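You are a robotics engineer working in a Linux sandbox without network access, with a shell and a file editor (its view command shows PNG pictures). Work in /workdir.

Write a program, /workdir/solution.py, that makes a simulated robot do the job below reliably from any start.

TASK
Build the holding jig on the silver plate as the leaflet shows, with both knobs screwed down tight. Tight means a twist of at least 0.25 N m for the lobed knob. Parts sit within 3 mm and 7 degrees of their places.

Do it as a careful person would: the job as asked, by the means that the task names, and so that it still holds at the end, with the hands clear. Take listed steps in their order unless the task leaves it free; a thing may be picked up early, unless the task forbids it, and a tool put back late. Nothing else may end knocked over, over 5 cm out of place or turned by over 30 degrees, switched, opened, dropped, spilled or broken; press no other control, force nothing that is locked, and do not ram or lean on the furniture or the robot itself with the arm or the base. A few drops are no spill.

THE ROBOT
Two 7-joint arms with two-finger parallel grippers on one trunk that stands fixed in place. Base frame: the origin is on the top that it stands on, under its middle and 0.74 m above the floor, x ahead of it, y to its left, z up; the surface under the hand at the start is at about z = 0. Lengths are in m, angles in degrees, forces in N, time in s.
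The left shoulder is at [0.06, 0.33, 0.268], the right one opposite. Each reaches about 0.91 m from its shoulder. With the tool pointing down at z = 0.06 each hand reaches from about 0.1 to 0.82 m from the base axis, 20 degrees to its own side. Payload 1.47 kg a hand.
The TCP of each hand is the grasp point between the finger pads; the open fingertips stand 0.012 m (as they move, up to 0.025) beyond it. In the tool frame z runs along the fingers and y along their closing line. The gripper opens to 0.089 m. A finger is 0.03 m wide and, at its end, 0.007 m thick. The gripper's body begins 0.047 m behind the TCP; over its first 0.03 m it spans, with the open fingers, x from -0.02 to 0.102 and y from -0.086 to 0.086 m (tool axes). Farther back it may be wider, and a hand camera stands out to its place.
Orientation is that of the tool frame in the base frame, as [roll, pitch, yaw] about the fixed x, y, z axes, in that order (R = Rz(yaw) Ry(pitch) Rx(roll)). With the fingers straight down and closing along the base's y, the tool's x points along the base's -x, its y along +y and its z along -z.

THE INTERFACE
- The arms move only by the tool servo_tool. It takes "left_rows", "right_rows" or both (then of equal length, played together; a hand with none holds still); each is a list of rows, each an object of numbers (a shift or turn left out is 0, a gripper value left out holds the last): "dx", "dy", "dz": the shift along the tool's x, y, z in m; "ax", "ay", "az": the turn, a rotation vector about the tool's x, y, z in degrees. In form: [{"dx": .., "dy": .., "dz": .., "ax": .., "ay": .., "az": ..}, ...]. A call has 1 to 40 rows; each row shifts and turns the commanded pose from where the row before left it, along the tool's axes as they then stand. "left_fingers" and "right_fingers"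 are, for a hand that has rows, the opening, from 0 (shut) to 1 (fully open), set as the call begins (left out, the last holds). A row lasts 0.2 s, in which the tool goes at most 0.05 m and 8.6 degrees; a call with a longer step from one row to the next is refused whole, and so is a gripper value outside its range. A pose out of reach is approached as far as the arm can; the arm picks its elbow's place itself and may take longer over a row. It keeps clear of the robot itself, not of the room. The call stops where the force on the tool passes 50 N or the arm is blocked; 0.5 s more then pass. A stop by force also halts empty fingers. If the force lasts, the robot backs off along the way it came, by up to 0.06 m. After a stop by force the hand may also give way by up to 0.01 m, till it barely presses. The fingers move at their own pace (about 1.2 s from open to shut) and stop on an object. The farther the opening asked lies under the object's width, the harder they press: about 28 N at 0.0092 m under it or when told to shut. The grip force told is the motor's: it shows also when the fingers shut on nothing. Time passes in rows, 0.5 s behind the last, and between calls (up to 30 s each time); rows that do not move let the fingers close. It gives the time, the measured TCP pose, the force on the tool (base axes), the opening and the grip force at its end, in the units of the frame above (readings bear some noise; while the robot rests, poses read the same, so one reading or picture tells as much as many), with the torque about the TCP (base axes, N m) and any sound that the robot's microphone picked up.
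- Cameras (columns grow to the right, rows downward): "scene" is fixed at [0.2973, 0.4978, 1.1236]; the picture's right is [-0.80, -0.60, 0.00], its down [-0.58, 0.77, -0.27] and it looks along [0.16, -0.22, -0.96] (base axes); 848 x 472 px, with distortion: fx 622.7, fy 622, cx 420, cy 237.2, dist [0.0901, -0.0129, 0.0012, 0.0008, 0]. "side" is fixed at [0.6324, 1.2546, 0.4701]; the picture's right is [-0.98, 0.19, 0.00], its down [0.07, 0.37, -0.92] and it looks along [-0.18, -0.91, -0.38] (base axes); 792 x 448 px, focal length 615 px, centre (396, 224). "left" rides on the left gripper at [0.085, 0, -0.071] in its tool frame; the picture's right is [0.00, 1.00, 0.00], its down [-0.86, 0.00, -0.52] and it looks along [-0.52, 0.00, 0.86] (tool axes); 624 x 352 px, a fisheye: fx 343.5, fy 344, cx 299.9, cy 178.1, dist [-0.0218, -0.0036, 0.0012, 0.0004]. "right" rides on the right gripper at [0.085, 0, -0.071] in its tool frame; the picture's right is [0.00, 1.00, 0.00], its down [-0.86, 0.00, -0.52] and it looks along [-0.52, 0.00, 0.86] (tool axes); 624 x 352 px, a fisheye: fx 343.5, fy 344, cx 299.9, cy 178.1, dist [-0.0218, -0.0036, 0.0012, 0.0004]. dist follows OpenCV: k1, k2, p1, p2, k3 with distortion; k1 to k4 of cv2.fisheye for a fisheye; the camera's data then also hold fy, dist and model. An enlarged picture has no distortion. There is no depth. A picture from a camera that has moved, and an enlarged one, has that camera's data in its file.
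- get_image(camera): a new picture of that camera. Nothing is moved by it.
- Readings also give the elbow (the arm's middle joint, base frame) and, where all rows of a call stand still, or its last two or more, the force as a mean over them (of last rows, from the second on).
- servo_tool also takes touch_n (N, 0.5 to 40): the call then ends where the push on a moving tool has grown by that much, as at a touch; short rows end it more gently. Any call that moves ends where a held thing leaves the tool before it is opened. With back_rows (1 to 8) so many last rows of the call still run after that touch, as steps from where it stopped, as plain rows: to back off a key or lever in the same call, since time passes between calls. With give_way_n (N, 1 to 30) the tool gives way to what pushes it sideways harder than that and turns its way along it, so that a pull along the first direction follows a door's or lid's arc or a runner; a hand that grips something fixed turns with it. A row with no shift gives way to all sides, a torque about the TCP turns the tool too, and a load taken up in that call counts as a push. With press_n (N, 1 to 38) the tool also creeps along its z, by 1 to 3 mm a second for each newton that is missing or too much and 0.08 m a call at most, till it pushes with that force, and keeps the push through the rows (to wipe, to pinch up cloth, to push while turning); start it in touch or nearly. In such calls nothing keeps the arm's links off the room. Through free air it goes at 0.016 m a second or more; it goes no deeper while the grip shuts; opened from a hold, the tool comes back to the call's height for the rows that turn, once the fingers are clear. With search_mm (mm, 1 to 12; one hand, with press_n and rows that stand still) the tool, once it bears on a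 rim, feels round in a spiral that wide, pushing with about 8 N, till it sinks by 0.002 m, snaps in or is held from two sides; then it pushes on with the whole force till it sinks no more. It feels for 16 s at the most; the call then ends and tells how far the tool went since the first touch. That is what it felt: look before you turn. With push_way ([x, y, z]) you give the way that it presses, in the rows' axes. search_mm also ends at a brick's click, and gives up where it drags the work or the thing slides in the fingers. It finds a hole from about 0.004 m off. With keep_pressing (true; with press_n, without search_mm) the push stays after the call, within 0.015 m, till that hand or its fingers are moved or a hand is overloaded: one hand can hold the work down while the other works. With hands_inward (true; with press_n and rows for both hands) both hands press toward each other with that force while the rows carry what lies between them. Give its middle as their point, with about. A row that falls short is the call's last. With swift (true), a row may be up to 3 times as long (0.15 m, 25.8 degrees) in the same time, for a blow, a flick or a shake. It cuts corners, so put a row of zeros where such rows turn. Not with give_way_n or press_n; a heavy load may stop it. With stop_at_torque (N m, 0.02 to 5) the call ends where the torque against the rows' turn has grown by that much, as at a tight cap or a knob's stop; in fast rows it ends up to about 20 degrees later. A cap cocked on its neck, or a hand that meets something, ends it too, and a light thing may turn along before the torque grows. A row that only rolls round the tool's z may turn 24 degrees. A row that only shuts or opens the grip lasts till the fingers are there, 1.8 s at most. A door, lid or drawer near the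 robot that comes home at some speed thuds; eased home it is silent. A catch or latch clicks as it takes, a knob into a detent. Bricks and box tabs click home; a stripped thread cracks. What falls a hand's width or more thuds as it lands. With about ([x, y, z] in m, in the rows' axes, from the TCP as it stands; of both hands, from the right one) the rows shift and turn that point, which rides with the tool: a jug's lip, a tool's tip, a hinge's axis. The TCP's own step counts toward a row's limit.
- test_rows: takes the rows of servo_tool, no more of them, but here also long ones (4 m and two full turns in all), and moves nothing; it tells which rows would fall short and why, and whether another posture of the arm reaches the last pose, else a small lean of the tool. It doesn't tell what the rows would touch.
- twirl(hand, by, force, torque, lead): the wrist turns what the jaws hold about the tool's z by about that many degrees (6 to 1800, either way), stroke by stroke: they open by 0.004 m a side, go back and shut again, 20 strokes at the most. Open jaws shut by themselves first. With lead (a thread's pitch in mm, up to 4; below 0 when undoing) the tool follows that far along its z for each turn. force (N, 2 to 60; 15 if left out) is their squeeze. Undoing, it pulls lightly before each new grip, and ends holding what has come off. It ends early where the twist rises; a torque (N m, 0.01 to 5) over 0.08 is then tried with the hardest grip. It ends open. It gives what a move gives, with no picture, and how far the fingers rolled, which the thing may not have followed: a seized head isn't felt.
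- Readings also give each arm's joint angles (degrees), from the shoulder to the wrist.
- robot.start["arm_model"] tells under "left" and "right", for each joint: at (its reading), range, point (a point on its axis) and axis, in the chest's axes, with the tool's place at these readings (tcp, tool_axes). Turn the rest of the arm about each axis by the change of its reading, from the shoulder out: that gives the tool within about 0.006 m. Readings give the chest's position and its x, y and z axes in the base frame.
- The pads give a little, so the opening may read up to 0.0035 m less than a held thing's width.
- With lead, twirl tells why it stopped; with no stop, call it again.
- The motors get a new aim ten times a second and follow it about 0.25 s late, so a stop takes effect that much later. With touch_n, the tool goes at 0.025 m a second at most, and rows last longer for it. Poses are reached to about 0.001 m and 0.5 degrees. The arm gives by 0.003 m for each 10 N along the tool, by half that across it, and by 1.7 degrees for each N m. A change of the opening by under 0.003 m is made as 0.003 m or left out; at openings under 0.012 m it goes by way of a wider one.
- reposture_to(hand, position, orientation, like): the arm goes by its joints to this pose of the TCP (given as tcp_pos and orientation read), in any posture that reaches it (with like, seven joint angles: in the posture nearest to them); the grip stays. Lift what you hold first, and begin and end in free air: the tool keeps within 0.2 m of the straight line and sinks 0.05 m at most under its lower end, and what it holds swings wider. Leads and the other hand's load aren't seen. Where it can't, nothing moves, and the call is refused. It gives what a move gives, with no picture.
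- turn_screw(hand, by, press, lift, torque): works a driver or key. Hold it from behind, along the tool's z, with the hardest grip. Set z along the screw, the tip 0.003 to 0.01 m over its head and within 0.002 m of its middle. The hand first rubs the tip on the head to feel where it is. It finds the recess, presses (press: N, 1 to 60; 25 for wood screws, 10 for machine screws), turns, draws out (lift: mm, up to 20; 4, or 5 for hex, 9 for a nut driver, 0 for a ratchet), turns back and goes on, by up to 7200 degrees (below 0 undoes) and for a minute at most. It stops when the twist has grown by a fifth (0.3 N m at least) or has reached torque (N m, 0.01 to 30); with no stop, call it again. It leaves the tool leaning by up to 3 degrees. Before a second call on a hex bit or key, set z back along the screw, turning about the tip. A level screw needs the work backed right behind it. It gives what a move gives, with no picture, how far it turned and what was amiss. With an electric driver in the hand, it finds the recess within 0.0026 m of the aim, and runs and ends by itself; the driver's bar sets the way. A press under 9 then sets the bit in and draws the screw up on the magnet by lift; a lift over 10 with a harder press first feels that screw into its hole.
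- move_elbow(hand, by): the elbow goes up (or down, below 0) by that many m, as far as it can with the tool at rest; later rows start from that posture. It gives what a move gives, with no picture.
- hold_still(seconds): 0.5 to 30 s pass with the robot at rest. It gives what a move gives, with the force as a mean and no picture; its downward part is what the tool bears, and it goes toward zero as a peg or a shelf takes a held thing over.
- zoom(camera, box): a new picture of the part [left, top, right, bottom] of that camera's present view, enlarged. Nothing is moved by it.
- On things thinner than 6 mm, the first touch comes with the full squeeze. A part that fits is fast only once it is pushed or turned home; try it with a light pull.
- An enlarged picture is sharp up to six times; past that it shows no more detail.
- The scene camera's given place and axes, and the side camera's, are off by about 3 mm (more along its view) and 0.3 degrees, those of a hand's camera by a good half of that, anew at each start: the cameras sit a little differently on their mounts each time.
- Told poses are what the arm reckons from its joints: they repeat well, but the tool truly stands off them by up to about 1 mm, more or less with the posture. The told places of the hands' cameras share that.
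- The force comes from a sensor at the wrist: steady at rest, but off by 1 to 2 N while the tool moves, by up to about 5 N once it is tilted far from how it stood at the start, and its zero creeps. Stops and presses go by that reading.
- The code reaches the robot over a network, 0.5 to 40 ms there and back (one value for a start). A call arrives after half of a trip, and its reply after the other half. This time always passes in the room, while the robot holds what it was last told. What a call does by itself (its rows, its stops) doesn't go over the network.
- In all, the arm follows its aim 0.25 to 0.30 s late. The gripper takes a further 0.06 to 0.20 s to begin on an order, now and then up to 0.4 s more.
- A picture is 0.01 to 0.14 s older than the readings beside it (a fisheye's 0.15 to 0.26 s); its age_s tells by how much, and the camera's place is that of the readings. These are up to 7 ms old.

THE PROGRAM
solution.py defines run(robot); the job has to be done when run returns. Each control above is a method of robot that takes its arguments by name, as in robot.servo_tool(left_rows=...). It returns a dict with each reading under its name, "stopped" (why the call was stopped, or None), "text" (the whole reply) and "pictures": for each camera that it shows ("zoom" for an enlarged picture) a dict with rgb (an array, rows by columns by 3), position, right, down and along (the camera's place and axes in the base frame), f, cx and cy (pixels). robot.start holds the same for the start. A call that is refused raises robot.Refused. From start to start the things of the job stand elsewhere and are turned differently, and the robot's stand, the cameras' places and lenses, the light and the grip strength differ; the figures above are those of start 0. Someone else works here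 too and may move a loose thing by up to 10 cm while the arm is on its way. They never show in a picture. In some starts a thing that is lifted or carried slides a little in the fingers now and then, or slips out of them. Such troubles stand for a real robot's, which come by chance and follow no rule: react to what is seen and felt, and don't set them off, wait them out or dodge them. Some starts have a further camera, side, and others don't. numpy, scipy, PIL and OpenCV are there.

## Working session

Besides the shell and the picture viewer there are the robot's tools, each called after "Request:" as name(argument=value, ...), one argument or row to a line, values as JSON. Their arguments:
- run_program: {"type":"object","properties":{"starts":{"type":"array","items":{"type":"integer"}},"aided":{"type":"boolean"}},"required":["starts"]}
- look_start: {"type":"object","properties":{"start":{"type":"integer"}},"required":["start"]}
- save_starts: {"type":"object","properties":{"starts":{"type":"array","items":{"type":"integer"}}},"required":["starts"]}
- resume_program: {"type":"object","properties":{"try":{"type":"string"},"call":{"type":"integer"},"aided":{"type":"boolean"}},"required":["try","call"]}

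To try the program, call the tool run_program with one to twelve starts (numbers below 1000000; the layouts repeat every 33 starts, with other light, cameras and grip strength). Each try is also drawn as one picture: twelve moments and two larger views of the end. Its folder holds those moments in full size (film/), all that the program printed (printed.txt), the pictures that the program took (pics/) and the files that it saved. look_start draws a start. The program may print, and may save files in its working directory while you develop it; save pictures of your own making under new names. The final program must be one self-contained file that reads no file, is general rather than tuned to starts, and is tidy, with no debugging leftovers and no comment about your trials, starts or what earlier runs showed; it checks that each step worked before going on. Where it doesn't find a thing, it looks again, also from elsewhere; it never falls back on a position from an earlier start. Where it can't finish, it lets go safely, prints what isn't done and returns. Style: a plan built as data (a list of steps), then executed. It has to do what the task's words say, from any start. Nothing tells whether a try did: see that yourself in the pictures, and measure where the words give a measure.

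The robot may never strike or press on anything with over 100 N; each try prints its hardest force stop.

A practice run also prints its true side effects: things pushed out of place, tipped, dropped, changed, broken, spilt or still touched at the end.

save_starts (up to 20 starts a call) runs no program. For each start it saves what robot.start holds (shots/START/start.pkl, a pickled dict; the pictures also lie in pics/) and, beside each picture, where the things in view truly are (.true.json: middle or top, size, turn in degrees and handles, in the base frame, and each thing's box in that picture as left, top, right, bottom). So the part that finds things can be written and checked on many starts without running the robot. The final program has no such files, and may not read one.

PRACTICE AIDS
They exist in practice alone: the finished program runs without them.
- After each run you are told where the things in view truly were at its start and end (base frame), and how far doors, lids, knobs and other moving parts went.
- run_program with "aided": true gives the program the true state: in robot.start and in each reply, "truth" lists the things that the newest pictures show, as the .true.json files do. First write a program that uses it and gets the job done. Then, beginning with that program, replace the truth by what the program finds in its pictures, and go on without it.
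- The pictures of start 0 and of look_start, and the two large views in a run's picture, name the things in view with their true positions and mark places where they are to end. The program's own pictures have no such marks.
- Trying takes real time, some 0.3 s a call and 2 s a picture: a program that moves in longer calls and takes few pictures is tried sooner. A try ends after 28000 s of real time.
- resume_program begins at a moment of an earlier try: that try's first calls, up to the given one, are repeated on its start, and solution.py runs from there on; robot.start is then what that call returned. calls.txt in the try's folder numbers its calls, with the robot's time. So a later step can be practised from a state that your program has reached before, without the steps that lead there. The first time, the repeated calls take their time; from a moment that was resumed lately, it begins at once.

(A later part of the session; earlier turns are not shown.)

```bash
cd /workdir && cat src/g_bench.py
```

```text
# ---------------------------------------------------------------------------------------------
# Finding out what lies where
# ---------------------------------------------------------------------------------------------

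ALOFT, PARKED = (shift(*SHOULDER[:2]) @ turn("z", bearing) @ shift(0.52, 0, 0.35) @ HALF_TURN
                 @ TOOL_DOWN for bearing in (30, 100))
RIGHT_PARKED = shift(0.22, -0.35, 0.36) @ TOOL_DOWN
BALL = np.vstack([np.eye(3), -np.eye(3)])
AROUND = BALL[[0, 1, 3, 4]]
WIDE = (3, 2, 1.5, 1, 0.7, 0.5)  # how many millimetres away a fit looks for edges, round by round
SURE = 0.72  # the agreement at which a guess needs no further proof


def offsets_within(radius, spacing, axes=np.eye(3)[:2]):
    """A grid of offsets in a plane; sizes are in millimetres."""
    steps = np.arange(-round(radius / spacing), round(radius / spacing) + 1) * spacing
    grid = np.array([pair for pair in product(steps, steps) if np.hypot(*pair) <= radius])
    return grid * MM @ axes


def refine(thing, views, screens, ties, reaches=(2.5, 1.5, 1.0, 0.7, 0.5), lookalikes=True):
    """Fits a part to the views; returns how well they bear it out, and the part as fitted."""
    pose = fit([thing], views, ties, screens, reaches) @ thing.pose
    motions = [np.eye(4), *(thing.part.lookalikes if lookalikes else ())]
    options = [thing.part.at(pose @ motion) for motion in motions]
    return best_of((agreement(option, views, screens), option) for option in options)


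def pin_down(thing, view, screens=()):
    """Finds the plate or a tray in a view when its place is only roughly known."""
    poses = [shift(*offset) @ thing.pose @ turn("z", angle)
             for offset in offsets_within(21, 7) for angle in (-2, 0, 2)]
    guesses = search(thing.model, [view], poses, offsets_within(4.5, 1.5), screens, 1.5 * MM,
                     keep=5, every=2)
    options = []
    for _, pose in guesses:
        pose = fit([Thing(thing.model, pose)], [view], freedom((4, 4, 3), (0.2, 0.2, 2)), screens,
                   (5, 3, 2, 1.5, 1, 0.7, 0.5)) @ pose
        options.append((agreement(Thing(thing.model, pose), [view], screens), pose))
    return best_of(options)


def fill_nests(tray, view):
    """How full a view shows a tray to be, and how well it bears out a part in each nest."""
    nested = [part.at(tray.pose @ part.nest) for part in PARTS]
    tall = [thing for thing in nested if thing.part.entry > 15]
    fits = [refine(thing, [view], [tray, *(other for other in tall if other is not thing)],
                   level(1, 1), (2, 1.5, 1), lookalikes=False) for thing in nested]
    return np.mean([score for score, _ in fits]), fits


@cache
def attitudes(part, at_rest):
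    """A part's poses over the origin: its rests at all headings, or else every orientation."""
    if at_rest:
        rests = [laid(part.model, spin(rotation_onto(ups[0], UP))[:3, :3]) for ups in part.rests]
        poses = [heading @ rest for rest in rests for heading in ROUND]
    else:
        poses = [laid(part.model, axes) for axes in Rotation.random(6000, 0).as_matrix()]
    kept, twins = [], np.array(part.twins)[:, :3, :3]
    seen = np.zeros((0, 9))
    for pose in poses:
        if np.all(seen @ pose[:3, :3].ravel() < 1 + 2 * np.cos(np.radians(10 if at_rest else 18))):
            kept.append(pose)
            seen = np.vstack([seen, (pose[:3, :3] @ twins).reshape(-1, 9)])
    return np.array(kept)


def recognise(part, views, poses, radius, screens, ties):
    """The best guesses at how a part lies, within a radius of some poses over one place."""
    centre = carry(poses[0], part.model.centre)
    offsets = offsets_within(radius, 2.5)
    for other in screens:
        distances = np.linalg.norm(centre + offsets - other.centre, axis=1)
        if other.part and distances.max() > 0.02:
            offsets = offsets[distances > min(0.02, other.model.radius)]
    guesses = []
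    for _, pose in search(part.model, views, poses, offsets, grain=2.5 * MM, keep=30, every=4):
        near = [turn("z", angle, carry(pose, part.model.centre)) @ pose for angle in (0, -5, 5)]
        guesses += search(part.model, views, near, offsets_within(6, 1), screens, 1.2 * MM, every=2)
    guesses.sort(key=lambda guess: -guess[0])
    fitted = [refine(part.at(pose), views, screens, ties, (4, 3, 2, 1.5, 1))[1]
              for _, pose in guesses[:5]]
    return [refine(thing, views, screens, freedom((2, 2, 1), (2, 2, 4))) for thing in fitted]


def is_plausible(thing, neighbours):
    """Whether a thing keeps out of the bench and out of other things."""
    points = carry(thing.pose, thing.model.skin)
    core = thing.centre + 0.7 * (points - thing.centre)
    return (points[:, 2].min() > -2.5 * MM
            and all(other.holds(core, 0).mean() < 0.25 for other in neighbours))


def stranger(place):
    return Thing(UNKNOWN, shift(*place))


def distance_to(place, others):
    return min((np.linalg.norm(place - other) for other in others), default=np.inf)


class Bench:
    """What is known of the things on the bench, and the looking that finds it out."""

    def __init__(self, robot, needed):
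        self.robot = robot
        self.hand = Hand(robot, "left")
        self.needed = list(needed)
        self.fixtures = [Thing(ROBOT, np.eye(4))]
        self.plate = self.overview = None
        self.trays, self.leaflets = [], []
        self.stock = []      # parts that lie ready
        self.built = []      # (part, seat) pairs
        self.strangers = []  # what lies about and has not been recognised
        self.shunned = []    # tool poses at which something went wrong
        self.placed = None   # a part that was let go at its seat and has not been checked
        self.lost = None     # a part that went missing, as it last was

    @property
    def jig(self):
        return [self.plate] + [part.at(self.plate.pose @ seat) for part, seat in self.built]

    @property
    def missing(self):
        known = [thing.part for thing in self.stock] + [part for part, _ in self.built]
        return [part for part in PARTS if known.count(part) < self.needed.count(part)]

    @property
    def backdrop(self):
        return [Thing(LEAFLET_AND_WALL, leaflet.pose) for leaflet in self.leaflets]

    @property
    def nests(self):
        """All the parts as they would sit in the trays."""
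        return [part.at(tray.pose @ part.nest) for tray in self.trays for part in PARTS]

    def stock_of(self, part):
        return [thing for thing in self.stock if thing.part is part]

    def things_near(self, point, radius=0.1):
        return [thing for thing in self.jig + self.trays + self.stock
                if np.linalg.norm(thing.centre - point) < radius + thing.model.radius]

    def terrain(self, without=None):
        things = self.fixtures + self.backdrop
        if self.plate is None:
            return Terrain(things, base=0.125)
        things += [*self.jig, *self.trays, *self.stock, *self.strangers, self.placed]
        things = [thing for thing in things if thing not in (None, without)]
        return Terrain(things, shunned=self.shunned)

    def travel(self, goal, opening=None, load=np.zeros((0, 3))):
        """Takes the tool, with the points of its load, over everything to a pose."""
        hand, terrain = self.hand, self.terrain()
        openings = np.linspace(hand.gap, hand.gap if opening is None else opening, 3)
        points = np.vstack([hand_points(*set(map(round, openings)))[::3], load])
        for target in (ALOFT, goal) if hand.is_twisted else (goal, ALOFT, goal):
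            try:
                path = route(hand.pose, hand.joints[6], target, terrain, points)
                if np.ptp(openings) > 3 and terrain.headroom(hand.pose[None], points, 4)[0] < 0:
                    hand.follow(path[:1])
                hand.follow(path, opening, stride=(32 if len(load) else 45) * MM)
            except Setback as setback:
                self.shunned.append(goal)
                if isinstance(setback, Cramped):
                    self.extricate()
                raise
            if (target is ALOFT or target is PARKED) and abs(hand.joints[2]) > 30:
                hand.unfold(target)
            if target is goal and not hand.is_twisted:
                break
        hand.raise_elbow()

    def extricate(self):
        """Lifts the hand as far as it will go and, if that is high enough, unfolds the arm."""
        hand = self.hand
        hand.feel([shifted(hand.pose, max(ALOFT[2, 3] - hand.pose[2, 3], MM) * UP)], 15)
        if hand.pose[2, 3] > 0.25:
            hand.unfold(ALOFT)

    def free_spot(self, terrain):
        """A clear place on the bench, in easy reach and near the plate."""
        places = Grid(16 * MM).points().reshape(-1, 3)
        costs = 3 * np.abs(np.linalg.norm((places - SHOULDER)[:, :2], axis=1) - 0.5)
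        costs += np.linalg.norm(places - self.plate.centre, axis=1)
        for radius, price in ((45, np.inf), (70, 1.0), (100, 0.2)):
            is_taken = terrain.floor(places, radius) > 0
            costs[is_taken | ~self.overview.on_bench(places, radius * MM)] += price
        return places[costs.argmin()]

    def stow_right_arm(self):
        right = Hand(self.robot, "right")
        right.follow([shift(*right.pose[:2, 3], RIGHT_PARKED[2, 3]) @ TOOL_DOWN, RIGHT_PARKED])
        self.fixtures.append(right.outline())

    def park(self):
        self.travel(PARKED, FULL_OPENING)

    def face(self, target, distances, slants, others=()):
        """Goes where the camera sees a place well, and from another side than other views."""
        tools = np.vstack([viewpoints(target, distance, slants) for distance in distances])
        eyes = (tools @ HAND_CAMERA)[:, :3, 3]
        sights = unit(eyes - target)
        for _ in range(4):
            terrain = self.terrain()
            costs = terrain.effort(tools)
            costs += 8 * np.linalg.norm(eyes - target, axis=1) + 3 * sights[:, 2]
            costs += np.abs(postures(tools)[0] - self.hand.joints).max(1) / 100
            costs[terrain.headroom(tools, hand_points(89)[::3], 20) < 0.02] = np.inf
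            for thing, corner in product(self.things_near(target), 12 * MM * AROUND):
                costs += thing.hides(np.tile(target + corner, (len(eyes), 1)), eyes)
            for other in others:
                costs += 5 * (sights[:, :2] @ unit((other.eye - target)[:2])) ** 2
            if np.isinf(costs.min()):
                break
            with suppress(Setback):
                return self.travel(tools[costs.argmin()], FULL_OPENING)
        raise Setback("the camera cannot be brought to see the place")

    def view_of(self, target, radius, distances, slants, others=()):
        self.face(target, distances, slants, others)
        return self.hand.look(target + radius * BALL)

    def scene(self):
        """What the scene camera shows with the arm out of its way."""
        self.park()
        picture = self.robot.get_image(camera="scene")["pictures"]["scene"]
        return Overview(View(picture, screens=[self.hand.outline(), *self.fixtures]))

    def overviews(self):
        """Wide views of the bench: first from the scene camera, then from the hand."""
        yield self.scene()
        for bearing in (0, 40, -40):
            with suppress(Setback):
                self.travel(shift(*SHOULDER[:2]) @ turn("z", bearing) @ shift(0.42, 0, 0.4)
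                            @ HALF_TURN @ turn("y", 25) @ TOOL_DOWN)
                view = self.hand.look()
                view.screens += self.fixtures
                yield Overview(view)

    def survey(self):
        """Looks over the bench until the plate and all the parts that are needed are found."""
        for overview in self.overviews():
            self.overview = self.overview or overview
            with suppress(Setback):
                self.find_furniture(overview)
                self.comb(lambda: self.sites(overview) + [nest.pose[:3, 3] for nest in self.nests
                                                          if nest.part in self.missing])
            if not self.missing:
                break
        self.overview.contents += [thing.part.at(thing.pose) for thing in self.stock]
        if self.plate is None:
            raise Setback("the silver plate was not found")

    def find_lost(self, hint):
        """Looks for a part that went missing, first where the scene has changed near it."""
        if self.lost:
            place = np.r_[self.lost.centre[:2], min(self.lost.centre[2], 0.02)]
            self.strangers.append(stranger(place))
            overview = self.scene()
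            self.comb(lambda: [*sorted(self.sites(overview, earlier=self.overview),
                                       key=lambda site: np.linalg.norm(site - place)), place],
                      [self.lost, hint])
            self.lost = None
        if self.missing:
            self.survey()

    def find_furniture(self, overview):
        """Finds whichever of the leaflet, the plate and the two trays are not yet known."""
        self.leaflets = self.leaflets or overview.locate(LEAFLET, 1)
        self.plate = self.plate or self.calibrate(overview.locate(PLATE, 1))
        trays = overview.locate(TRAY, 2, PARTS, enough=0.3) if len(self.trays) < 2 else []
        trays = [tray for tray in trays
                 if all(apart(tray.pose, known.pose)[0] > 150 for known in self.trays)]
        self.trays += trays
        nested = [part.at(tray.pose @ part.nest) for tray in trays for part in PARTS]
        self.strangers = nested + [stranger(site) for site in self.sites(overview, nested)]
        for tray in trays:
            with suppress(Setback):
                self.check_nests(tray)

    def sites(self, overview, more=(), earlier=None):
        """The places where an overview shows something unknown, the likeliest first."""
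        known = self.jig[1:] + self.stock + self.leaflets + list(more)
        surfaces, robot = [self.plate] + self.trays, Terrain([Thing(ROBOT, np.eye(4))])
        return sorted((site for site in overview.clutter(surfaces, known, earlier)
                       if not robot.floor(site, 25)),
                      key=lambda site: distance_to(site, [thing.centre for thing in surfaces]))

    def comb(self, list_sites, hints=()):
        """Examines one site after another until no part is missing."""
        empty = []
        while True:
            sites = list_sites()
            note("sites", *[site / MM for site in sites])  # DEV
            self.strangers = [stranger(site) for site in sites]
            sites = [site for site in sites if distance_to(site, empty) > 0.02]
            if not (self.missing and sites and len(empty) < 6):
                break
            count = len(self.stock)
            with suppress(Setback):
                self.examine(sites[0], hints)
            if len(self.stock) == count:
                empty.append(sites[0])
        self.strangers = [thing for thing in self.strangers
                          if not self.things_near(thing.centre, 0.06)]

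    def calibrate(self, guesses):
        """Finds the plate and how the camera sits, from views with the wrist rolled round."""
        if not guesses:
            raise Setback("the silver plate is not in view")
        hand, pose = self.hand, guesses[0].pose
        place = pose[:3, 3]
        bearing = np.degrees(np.arctan2(*(place - SHOULDER)[1::-1]))
        marks, sightings = PLATE.points[::40], []
        for roll in (-130, -45, 45, 130):
            goal = shift(*place[:2], 0.17) @ turn("z", bearing + 180 + roll) @ TOOL_DOWN
            self.travel(goal, FULL_OPENING)
            view, tool = hand.look(carry(pose, PLATE.corners)), hand.pose
            score, pose = best_of(pin_down(Thing(PLATE, way), view)
                                  for way in either_way(PLATE, pose))
            note("calibrate", roll, score)  # DEV
            if score > 0.5:
                pixels = view.project(carry(pose, marks))
                sightings.append((view, tool, pixels, view.shows(pixels)))
            pose = flattened(pose)
        if len(sightings) < 3:
            raise Setback("the plate is not where it seemed to be")

        def misfit(values):
            error = nudge(np.eye(4), HAND_CAMERA[:3, 3], values[:6])
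            points = carry(nudge(pose, place, values[6:]), marks)
            misses = []
            for view, tool, pixels, shown in sightings:
                expected = view.project(carry(tool @ inverse(error) @ inverse(tool), points))
                misses.append((expected - pixels)[shown] * 5 / shown.sum() ** 0.5)
            return np.r_[np.vstack(misses).ravel(), values / leeway]

        leeway = np.r_[[2 * MM] * 3, [0.004] * 3, 0.01, 0.01, 0.2 * MM, 0.001, 0.001, 0.05]
        values = least_squares(misfit, np.zeros(12), x_scale=leeway, loss="soft_l1").x
        hand.mount_error = nudge(np.eye(4), HAND_CAMERA[:3, 3], values[:6])
        note("mount", values[:3] / MM, np.degrees(values[3:6]), "rest", np.std(misfit(values)), Thing(PLATE, pose))  # DEV
        return Thing(PLATE, flattened(nudge(pose, place, values[6:])))

    def jig_seen_in(self, view, place, screens):
        """The jig's things as a view shows them near a place; notes it if the plate has shifted."""
        model = assembly([(PLATE, np.eye(4))] + [(part.model, seat) for part, seat in self.built])
        for attempt in range(4):
            jig = Thing(model, self.plate.pose)
            motion = fit([jig], [view], freedom((1.5, 1.5, 0.5), (0.1, 0.1, 0.4)), screens, WIDE)
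            score = agreement(jig.moved(motion), [view], screens)
            rival, pose = pin_down(jig, view, screens) if score < 0.6 and not attempt else (0, None)
            note("sight", (carry(motion, place) - place) / MM, score, rival)  # DEV
            if rival > max(score + 0.1, 0.45):
                self.plate.pose = flattened(pose)
            elif np.linalg.norm(carry(motion, place) - place) > 1.8 * MM:
                self.plate.pose = flattened(motion @ jig.pose)
            else:
                return [thing.moved(motion) for thing in self.jig]
        return self.jig

    def check_nests(self, tray):
        """Finds a tray exactly, and adds the parts in its nests to the stock."""
        view = self.view_of(tray.centre + 0.02 * UP, 0.17, (0.32, 0.38), (15, 30))
        ways = [Thing(TRAY, flattened(pin_down(Thing(TRAY, way), view)[1]))
                for way in either_way(TRAY, tray.pose)]
        fullness, nested, tray.pose = best_of((*fill_nests(way, view), way.pose) for way in ways)
        note("tray", fullness, [round(fill_nests(way, view)[0], 2) for way in ways])  # DEV
        if fullness < 0.3:
            return self.trays.remove(tray)
        for score, thing in nested:
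            note("nest", thing, score)  # DEV
            if score > 0.4 and thing.part in self.missing:
                self.stock.append(thing)
        for score, thing in nested:
            if 0.27 < score <= 0.4:
                self.examine(thing.pose[:3, 3], [thing])

    def examine(self, site, hints):
        """Looks at a place from two or three sides; a missing part there is added to the stock."""
        target = site + 0.018 * UP
        views = [self.view_of(target, 0.07, (0.21, 0.25, 0.3), (25, 38, 50))]
        hints = [*hints, *self.nests]
        for enough in (SURE, 0.55):
            views.append(self.view_of(target, 0.07, (0.21, 0.25, 0.3), (25, 38, 50), views))
            score, thing = self.identify(target, views, hints)
            if score > enough:
                self.stock.append(thing)
            if not 0.35 < score <= enough:
                return
            target, hints = thing.centre, [thing, *hints]

    def identify(self, place, views, hints):
        """The missing part that best explains views of a place, and how well it does."""
        screens = self.things_near(place)
        heights = Terrain(self.jig + self.trays).floor(place + offsets_within(30, 6), 0)
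        floors, counts = np.unique(heights.round(3), return_counts=True)
        spots = [(*place[:2], floor) for floor in floors[counts >= min(10, counts.max())]]

        def poses_over(spots, at_rest):
            return [(part, np.vstack([shifted(attitudes(part, at_rest), spot) for spot in spots]))
                    for part in self.missing]

        hinted = [(hint.part, hint.pose @ ROUND) for hint in hints if hint.part in self.missing
                  and np.linalg.norm((hint.centre - place)[:2]) < 0.045]
        trials = [(hinted, 10, level(3, 8)),
                  (poses_over(spots, True), 45, level(3, 8)),
                  (poses_over(spots[:2], False), 45, freedom((3, 3, 3), (10, 10, 10)))]
        best = (0, None)
        for candidates, radius, ties in trials:
            for part, poses in candidates:
                for score, thing in recognise(part, views, poses, radius, screens, ties):
                    if score > best[0] and is_plausible(thing, screens + self.backdrop):
                        best = score, thing
            note("identify", len(views), best[1], best[0])  # DEV
            if best[0] > SURE:
                break
        return best
```

```bash
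cd /workdir && cat src/h_fitter.py
```

```text
# ---------------------------------------------------------------------------------------------
# Fitting the parts
# ---------------------------------------------------------------------------------------------

TIGHT = 0.4   # N m, with a margin over the 0.25 that the job asks for
LONGEST_SLIDE = 28  # of a part in the fingers, in millimetres
SEATED = 2.5  # how many millimetres over its seat a part may seem to stand


def on_axis(grasps):
    """Which grasps come straight down the part's own axis."""
    return (np.hypot(*grasps.poses[:, :2, 3].T) < 3 * MM) & (grasps.poses[:, 2, 2] < -0.99)


@dataclass
class Hold:
    """A part between the fingers."""
    part: Part
    grasp: Grasps     # the one that was meant
    pose: np.ndarray  # of the part in the tool frame, as far as it is known
    failures: int = 0
    is_certain: bool = True

    @property
    def width(self):
        return self.grasp.widths[0]

    @property
    def opening(self):
        return self.grasp.openings[0]

    @property
    def leeway(self):
        """How far (millimetres) the part could slide out and yet stay in the fingers."""
        rear = carry(self.pose, self.part.model.corners)[:, 2].min() / MM
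        return np.clip(fingertip(self.width) - rear, 10, LONGEST_SLIDE)

    def as_grasp(self):
        """The grasp that was meant, or else the one that has come of it."""
        distance, angle = apart(inverse(self.pose), self.grasp.poses[0])
        if distance < 1.6 and angle < 2.5:
            return self.grasp
        return replace(self.grasp, poses=inverse(self.pose)[None])


class Fitter:
    """Takes parts from the bench to their seats, by way of the bench where one grasp won't do."""

    def __init__(self, bench):
        self.bench, self.hand = bench, bench.hand
        self.hold = None

    @property
    def held(self):
        return self.hold.part.at(self.hand.pose @ self.hold.pose)

    def fit_part(self, step):
        """Carries out one step of the plan, and starts afresh wherever something goes wrong."""
        bench, part, trouble = self.bench, step.part, "it kept shifting in the fingers"
        for _ in range(24):
            try:
                if bench.placed:
                    return self.finish(step)
                if not self.hold:
                    for _ in range(2):
                        if bench.lost or not bench.stock_of(part):
                            bench.find_lost(part.at(bench.plate.pose @ step.seat))
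                    if not bench.stock_of(part):
                        trouble = "it was not found"
                        break
                    self.fetch(step)
                self.deliver(step)
            except Setback as setback:
                note("SETBACK", part.name, str(setback)[:150])  # DEV
                print(f"{step}: {setback}.")
                trouble = setback
                self.recover()
        raise Setback(f"the {part.name} could not be seated: {trouble}")

    def recover(self):
        """Notes a part that has left the fingers, and lifts the hand off the work."""
        hand = self.hand
        if self.hold and hand.gap < self.hold.width - 5:
            self.bench.lost, self.hold = self.held, None
        if hand.pose[2, 3] < 0.17:
            with suppress(Setback):
                hand.feel([shifted(hand.pose, 0.02 * UP)], 15)

    def stand_down(self):
        """Lays down whatever is held and takes the hand clear of the work."""
        for _ in range(6):
            with suppress(Setback):
                if not self.hold:
                    return self.bench.park()
                self.lay_down(self.laying(0, self.bench.terrain())[1])
            self.recover()

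    # Choosing ----------------------------------------------------------------------------------

    def seatings(self, step, grasps, wanted, terrain):
        """The cost of each grasp (columns) at the seat, for each of the part's twins (rows)."""
        part, seat = step.part, self.bench.plate.pose @ step.seat
        if part.pitch:
            wanted = wanted & on_axis(grasps)
        goals = [seat @ at(z=part.slack) @ twin for twin in part.twins]
        rise = max(HOVER, (part.entry + LONGEST_SLIDE) * MM)
        return rate_grasps(grasps, goals, terrain, seat[:3, 2], rise, wanted)

    def laying(self, seat_costs, terrain):
        """The cost of going by way of the bench, and the pose in which to let go of the part."""
        part, spot = self.hold.part, self.bench.free_spot(terrain)
        prospects = regrasping(part, seat_costs)[1]
        return plan_laying(part, self.hold.as_grasp(), prospects, spot, terrain)

    def best_hold(self, step, thing):
        """The hold on a part that promises the easiest passage to the seat: cost, twin and hold."""
        part, grasps, terrain = thing.part, grasps_of(thing.part), self.bench.terrain(without=thing)
        picks = rate_grasps(grasps, [thing.pose @ twin for twin in part.twins], terrain)
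        holding = grasps.costs + picks.min(0)
        costs = holding + self.seatings(step, grasps, np.isfinite(holding), terrain).min(0)
        if costs.min() > holding.min() + 10:
            costs = holding + regrasping(part, self.seatings(step, grasps, True, terrain).min(0))[0]
        best = costs.argmin()
        hold = Hold(part, grasps[[best]], inverse(grasps.poses[best]))
        return costs[best], part.twins[picks[:, best].argmin()], hold

    def fetch(self, step):
        """Picks up the handiest part of a kind, or first drags it clear if none can be grasped."""
        plate, options = self.bench.plate, []
        for thing in self.bench.stock_of(step.part):
            cost, twin, hold = self.best_hold(step, thing)
            distance = np.linalg.norm(thing.centre - (plate.pose @ step.seat)[:3, 3])
            in_the_way = plate.holds([thing.centre * (1, 1, 0) + 0.009 * UP], -0.01)[0]
            rank = min(cost, 150) + 5 * distance - 200 * in_the_way
            options.append((rank, cost, thing, twin, hold))
        _, cost, thing, twin, hold = cheapest(options)
        note("choose", thing, cost, "grasp", inverse(hold.pose)[:3, 3] / MM, angle_between(hold.pose[2, :3], -UP), hold.width)  # DEV
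        if np.isinf(cost):
            self.drag(thing)
            raise Setback(f"the {step.part.name} lies where it cannot be grasped")
        thing.pose = thing.pose @ twin
        self.pick(thing, hold)

    def deliver(self, step):
        """Takes the held part to its seat, or else lays it down for a better grasp."""
        hold, terrain = self.hold, self.bench.terrain()
        direct = self.seatings(step, hold.as_grasp(), hold.failures < 4, terrain)
        if direct.min() > 10:
            seat_costs = self.seatings(step, grasps_of(hold.part), True, terrain).min(0)
            cost, goal = self.laying(seat_costs, terrain)
            note("deliver", direct.min(), cost, hold.part.at(goal))  # DEV
            if cost <= direct.min():
                return self.lay_down(goal)
        self.seat(step, step.part.twins[direct.argmin()])

    # Picking up and laying down ----------------------------------------------------------------

    def track(self, thing):
        """Looks at a part that is about to be picked up, and corrects its pose."""
        view = self.hand.look(thing.centre + (thing.model.radius + 10 * MM) * BALL)
        screens = [other for other in self.bench.things_near(thing.centre) if other is not thing]
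        poses = [turn("z", angle, thing.centre) @ thing.pose for angle in (0, -6, 6)]
        guess = search(thing.model, [view], poses, offsets_within(9, 0.7), screens, 0.7 * MM)[0][1]
        ties = freedom((3, 3, 0.5), (0.7, 0.7, 5))
        options = [refine(thing.part.at(pose), [view], screens, ties, lookalikes=False)
                   for pose in (thing.pose, guess)]
        score, found = options[1] if options[1][0] > options[0][0] + 0.03 else options[0]
        note("track", found, score, apart(found.pose, thing.pose))  # DEV
        distance, thing.pose = apart(found.pose, thing.pose)[0], found.pose
        return score > (0.4 if distance < 4 else 0.6)

    def pick(self, thing, hold):
        bench, hand = self.bench, self.hand
        grasp = inverse(hold.pose)
        way = way_out(thing.pose @ grasp, UP)
        bench.travel(shifted(thing.pose @ grasp, HOVER * way), hold.opening)
        is_there = self.track(thing)
        bench.stock.remove(thing)
        bench.lost = thing
        tool = thing.pose @ grasp
        if not is_there:
            bench.shunned.append(tool)
            raise Setback(f"the {thing.part.name} is not where it was")
        hover = shifted(tool, (HOVER - 4 * MM) * way)
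        hand.feel([hover, tool], 6)
        offset = inverse(hand.pose) @ tool
        if np.linalg.norm(offset[:3, 3]) < 3 * MM:
            hand.set_fingers(0)
            note("grip", hand.gap, hold.width, offset[:3, 3] / MM, hand.read("force"))  # DEV
            if abs(hand.gap - hold.width) < 3.5:
                hold.pose = shift(offset[0, 3], 0, offset[2, 3]) @ hold.pose
                self.hold, bench.lost = hold, None
                return hand.follow([shifted(tool, 0.035 * UP)], stride=12 * MM)
            hand.set_fingers(hold.opening)
        bench.shunned.append(tool)
        hand.follow([hover], stride=15 * MM)
        raise Setback(f"the fingers did not close on the {thing.part.name}")

    def drag(self, thing):
        """Draws a part out into the open with the fingertips."""
        bench, hand = self.bench, self.hand
        start, pull, opening = plan_drag(thing, bench.terrain(without=thing), bench.overview)
        bench.travel(shifted(start, HOVER * UP), opening)
        bench.stock.remove(thing)
        bench.shunned.append(start)
        bench.lost = thing
        hand.feel([shifted(start, (HOVER - 4 * MM) * UP), start], 3)
        if apart(hand.pose, start)[0] < 3:
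            hand.set_fingers(0)
            note("drag", opening, hand.gap, hand.read("force"), start[:3, 3] / MM, pull / MM)  # DEV
            hand.feel([shifted(start, pull)], 12)
            thing.pose = shifted(thing.pose, (hand.pose - start)[:3, 3])
            note("dragged", hand.gap, hand.read("force"), thing)  # DEV
            if opening:
                hand.set_fingers(opening)
            else:
                hand.feel([shifted(hand.pose, 0.01 * (UP - unit(pull)))], 12)
        self.withdraw(UP)

    def carry_to(self, pose):
        """Carries the held part to a pose."""
        hold = self.hold
        load = carry(hold.pose, hold.part.model.skin[::5])
        load = np.vstack([load, load + (0, 0, hold.leeway * MM)])
        self.bench.travel(pose @ inverse(hold.pose), load=load)
        self.check_grip()

    def check_grip(self):
        if self.hand.gap < self.hold.width - 5:
            raise Setback(f"the {self.hold.part.name} has left the fingers")

    def check_hold(self, view):
        """Measures how the part sits in the fingers; tells whether it has shifted much."""
        hold, tool, expected = self.hold, self.hand.pose, self.held
        plane, pad = tool[:3, ::2].T[:2], (fingertip(hold.width) - 8) * MM * UP
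        downward = unit(-plane[:, 2] @ plane)
        offsets = [*offsets_within(7, 7, plane)]
        offsets += [slide * MM * downward + aside * MM * np.cross(downward, tool[:3, 1])
                    for slide in np.arange(14, hold.leeway + 5, 7) for aside in (-7, 0, 7)]
        poses = [shifted(tool @ turn("y", angle, pad) @ hold.pose, offset)
                 for offset in offsets for angle in (0, -7, 7, -15, 15, -25, 25, -36, 36)]
        guesses = search(expected.model, [view], poses, offsets_within(5, 1, plane),
                         grain=0.8 * MM, keep=6, every=2)
        tight = freedom((0.6, 0.2, 0.6), (0.5, 1, 0.5), tool)
        loose = freedom((3, 0.2, 3), (0.5, 5, 0.5), tool)
        steady = refine(expected, [view], (), tight, lookalikes=False)
        slid = best_of(refine(hold.part.at(pose), [view], (), loose, WIDE, lookalikes=False)
                       for _, pose in guesses)
        score, found = slid if slid[0] > steady[0] + (0.02 if hold.failures else 0.08) else steady
        note("hold", steady[0], tool[:3, :3].T @ (steady[1].centre - expected.centre) / MM, apart(steady[1].pose, expected.pose)[1], "slid", slid[0], tool[:3, :3].T @ (slid[1].centre - expected.centre) / MM, apart(slid[1].pose, expected.pose)[1])  # DEV
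        hold.pose, hold.is_certain = inverse(tool) @ found.pose, score > 0.58
        distance, angle = apart(found.pose, expected.pose)
        return distance > 5 or angle > 6

    def release(self):
        """Opens the fingers; returns the part as it was let go."""
        thing = self.held
        self.hand.set_fingers(self.hold.opening)
        self.hold = None
        return thing

    def withdraw(self, axis):
        hand = self.hand
        hand.follow([shifted(hand.pose, HOVER * way_out(hand.pose, axis))], stride=20 * MM)

    def lay_down(self, goal):
        hand = self.hand
        self.carry_to(shifted(goal, (self.hold.leeway + 18) * MM * UP))
        if self.check_hold(hand.look(carry(self.held.pose, 1.5 * self.held.model.corners))):
            return
        tool = goal @ inverse(self.hold.pose)
        height = carry(goal, self.hold.part.model.corners)[:, 2].min()
        hand.feel([shifted(tool, z * UP) for z in (0.025, -height - 3 * MM)], 3, stride=3 * MM)
        self.check_grip()
        loose = self.release()
        thing = loose.part.at(loose.part.settled(loose.pose))
        distance, angle = apart(thing.pose, loose.pose)
        note("laid", thing, distance, angle)  # DEV
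        if distance < 6 and angle < 10:
            self.bench.stock.append(thing)
        else:
            self.bench.lost = thing
        self.withdraw(UP)

    # Seating -----------------------------------------------------------------------------------

    def sight_seat(self, step, thing):
        """Looks at a seat and a part; gives the view and the jig's things as they appear in it."""
        place = (self.bench.plate.pose @ step.seat)[:3, 3]
        corners = carry(thing.pose, thing.model.corners)
        view = self.hand.look(np.vstack([corners, place + 0.045 * AROUND]))
        return view, self.bench.jig_seen_in(view, place, [thing])

    def seat(self, step, twin):
        """Lowers the held part into its seat by feel, and lets go of it there."""
        hand, hold, part = self.hand, self.hold, step.part
        self.carry_to(self.bench.plate.pose @ step.seat @ at(z=part.entry + hold.leeway + 8) @ twin)
        view, jig = self.sight_seat(step, self.held)
        if self.check_hold(view):
            return
        seat = jig[0].pose @ step.seat
        inward = -seat[:3, 2]

        def tool_at(height):
            return seat @ at(z=height) @ twin @ inverse(hold.pose)

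        def height():
            self.check_grip()
            return (inverse(seat) @ self.held.pose @ inverse(twin))[2, 3] / MM

        descent = [tool_at(part.entry + 15), tool_at(part.slack - 2.5)]
        hand.feel(descent, 5, stride=(3 + part.entry / 50) * MM)
        note("felt", height())  # DEV
        stalls = 0
        while stalls < 2 and height() > part.slack + 1.8:
            before = height()
            hand.press(inward, 12, **({"search_mm": 3} if stalls else {}))
            stalls = stalls + 1 if height() > before - 1.5 else 0
            note("pushed", stalls, height(), hand.read("force"), (inverse(seat) @ self.held.pose)[:2, 3] / MM)  # DEV
        if height() > part.slack + 2.5:
            hold.failures += 1 if hold.is_certain else 4
            hand.follow([tool_at(max(part.entry, height()) + 15)], stride=10 * MM)
            if hold.failures % 2 == 0 and part.lookalikes:
                hold.pose = hold.pose @ part.lookalikes[0]
            raise Setback(f"the {part.name} would not go in")
        if part.pitch:
            hand.press(inward, 4, [{"az": 15}] * int(min(8, (hand.joints[6] + 168) / 15)))
        elif not part.slack:
            hand.press(inward, 10)
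        note("pressed", height(), hand.read("force"))  # DEV
        self.bench.placed = self.release()
        self.withdraw(-inward)

    def finish(self, step):
        """Checks by eye that a part is in its seat, and screws it down if it has a thread."""
        bench, part = self.bench, step.part
        height = self.measure(step)
        if part.pitch and height < np.inf:
            self.screw(step, height + 4)
            height = self.measure(step)
            if SEATED < height < np.inf:
                self.screw(step, -2 * part.pitch)
                raise Setback(f"the {part.name} jammed on its thread")
        thing, bench.placed = bench.placed, None
        if height > SEATED:
            bench.lost = thing
            raise Setback(f"the {part.name} is not in its seat")
        bench.built.append((part, step.seat))

    def measure(self, step):
        """How high a part stands over its seat; infinite if it is not seen there from any side."""
        bench, part = self.bench, step.part
        expected, views = part.at(bench.plate.pose @ step.seat), []
        while len(views) < 3:
            if views:
                bench.face(expected.centre, (0.17, 0.21), (30, 42, 55), views)
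            view, jig = self.sight_seat(step, expected)
            views.append(view)
            seat = jig[0].pose @ step.seat
            poses = [seat @ turn("z", angle) for angle in range(0, 60 if part.pitch else 1, 6)]
            heights = np.arange(0, part.entry + 3, 0.7)[:, None] * MM * seat[:3, 2]
            ties = freedom((0.7, 0.7, 1), (0.7, 0.7, 4), seat)
            guesses = [search(part.model, [view], poses, offsets, jig, 0.7 * MM)[0][1]
                       for offsets in (heights[:2], heights)]
            home, high = (refine(part.at(pose), [view], jig, ties, lookalikes=False)
                          for pose in guesses)
            score, thing = high if high[0] > home[0] + 0.05 else home
            offset = (inverse(seat) @ thing.pose)[:3, 3] / MM
            note("measure", score, offset, apart(seat, thing.pose)[1], high[0])  # DEV
            if score > 0.45 and np.hypot(*offset[:2]) < 3:
                bench.placed = thing
                if offset[2] < SEATED or part.pitch or len(views) > 1:
                    return offset[2]
        return np.inf

    def screw(self, step, travel):
        """Turns a knob on its stud till it is tight, or back by a way given below zero."""
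        bench, hand, part = self.bench, self.hand, step.part
        grasps, knob = grasps_of(part), bench.placed
        poses = [shifted(flattened(knob.pose), knob.pose[2, 3] * UP) @ twin for twin in part.twins]
        wanted = on_axis(grasps) & (grasps.poses[:, 2, 3] > 30 * MM)
        terrain = bench.terrain(without=knob)
        costs = grasps.costs + rate_grasps(grasps, poses, terrain, wanted=wanted)
        if np.isinf(costs.min()):
            raise Setback(f"the {part.name} cannot be reached from above")
        row, column = np.unravel_index(costs.argmin(), costs.shape)
        tool, opening = poses[row] @ grasps.poses[column], grasps.openings[column]
        bench.travel(shifted(tool, 0.04 * UP), opening)
        hand.feel([shifted(tool, 0.035 * UP), tool], 6)
        if apart(hand.pose, tool)[0] > 3:
            raise Setback(f"the fingers did not get round the {part.name}")
        torque, lead = (TIGHT, part.pitch) if travel > 0 else (2.5 * TIGHT, -part.pitch)
        stopped = None
        for _ in range(6):
            left = travel - (tool[2, 3] - hand.pose[2, 3]) / MM
            degrees = float(np.clip(360 * left / part.pitch, -1800, 1800))
            if stopped or degrees * np.sign(travel) < 180:
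                break
            stopped = hand.call("twirl", hand=hand.side, by=degrees, torque=torque, lead=lead)
            note("twirl", degrees, stopped, (tool[2, 3] - hand.pose[2, 3]) / MM)  # DEV
        hand.set_fingers(max(opening, hand.gap))
        self.withdraw(UP)
        if travel > 0 and "torque" not in (stopped or ""):
            raise Setback(f"the {part.name} has not come tight")


# ---------------------------------------------------------------------------------------------
# The plan
# ---------------------------------------------------------------------------------------------

@dataclass(eq=False)
class Step:
    part: Part
    side: str
    seat: np.ndarray  # in the plate's frame

    def __str__(self):
        return f"{self.side} {self.part.name}"


def pair(part, x, y, z, pose=np.eye(4), mirrored=False):
    """The two steps that fit a part on the left and on the right of the plate."""
    return [Step(part, "left", at(-x, y, z) @ pose),
            Step(part, "right", at(x, y, z) @ (HALF_TURN if mirrored else np.eye(4)) @ pose)]


PLAN = [
    *pair(POST, 44, 71, 18),
    *pair(RISER, 44, 18, 17.5),
    *pair(CELL, 44, 18, 48.5),
    *pair(PAD, 44, 18, 63.5),
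    *pair(HOLDER, 44, -57, 18),
    *pair(PROBE, 44, -57, 18, HOLDER_MOUTH @ at(z=-21)),
    *pair(TOWER, 100, 18, 18, mirrored=True),
    *pair(ARM, 100, 18, 90, mirrored=True),
    *pair(WASHER, 100, 18, 102),
    *pair(KNOB, 100, 18, 108.5),
]


def run(robot):
    bench = Bench(robot, [step.part for step in PLAN])
    fitter = Fitter(bench)
    steps = list(PLAN)
    try:
        bench.stow_right_arm()
        bench.survey()
        while steps:
            fitter.fit_part(steps[0])
            print(f"{steps.pop(0)}: done.")
    except Exception as trouble:  # whatever it is, the hand still has to let go and get clear
        print(f"Stopped: {trouble}.")
        print("Not done:", ", ".join(map(str, steps)))
        import traceback; traceback.print_exc()  # DEV
    fitter.stand_down()
```

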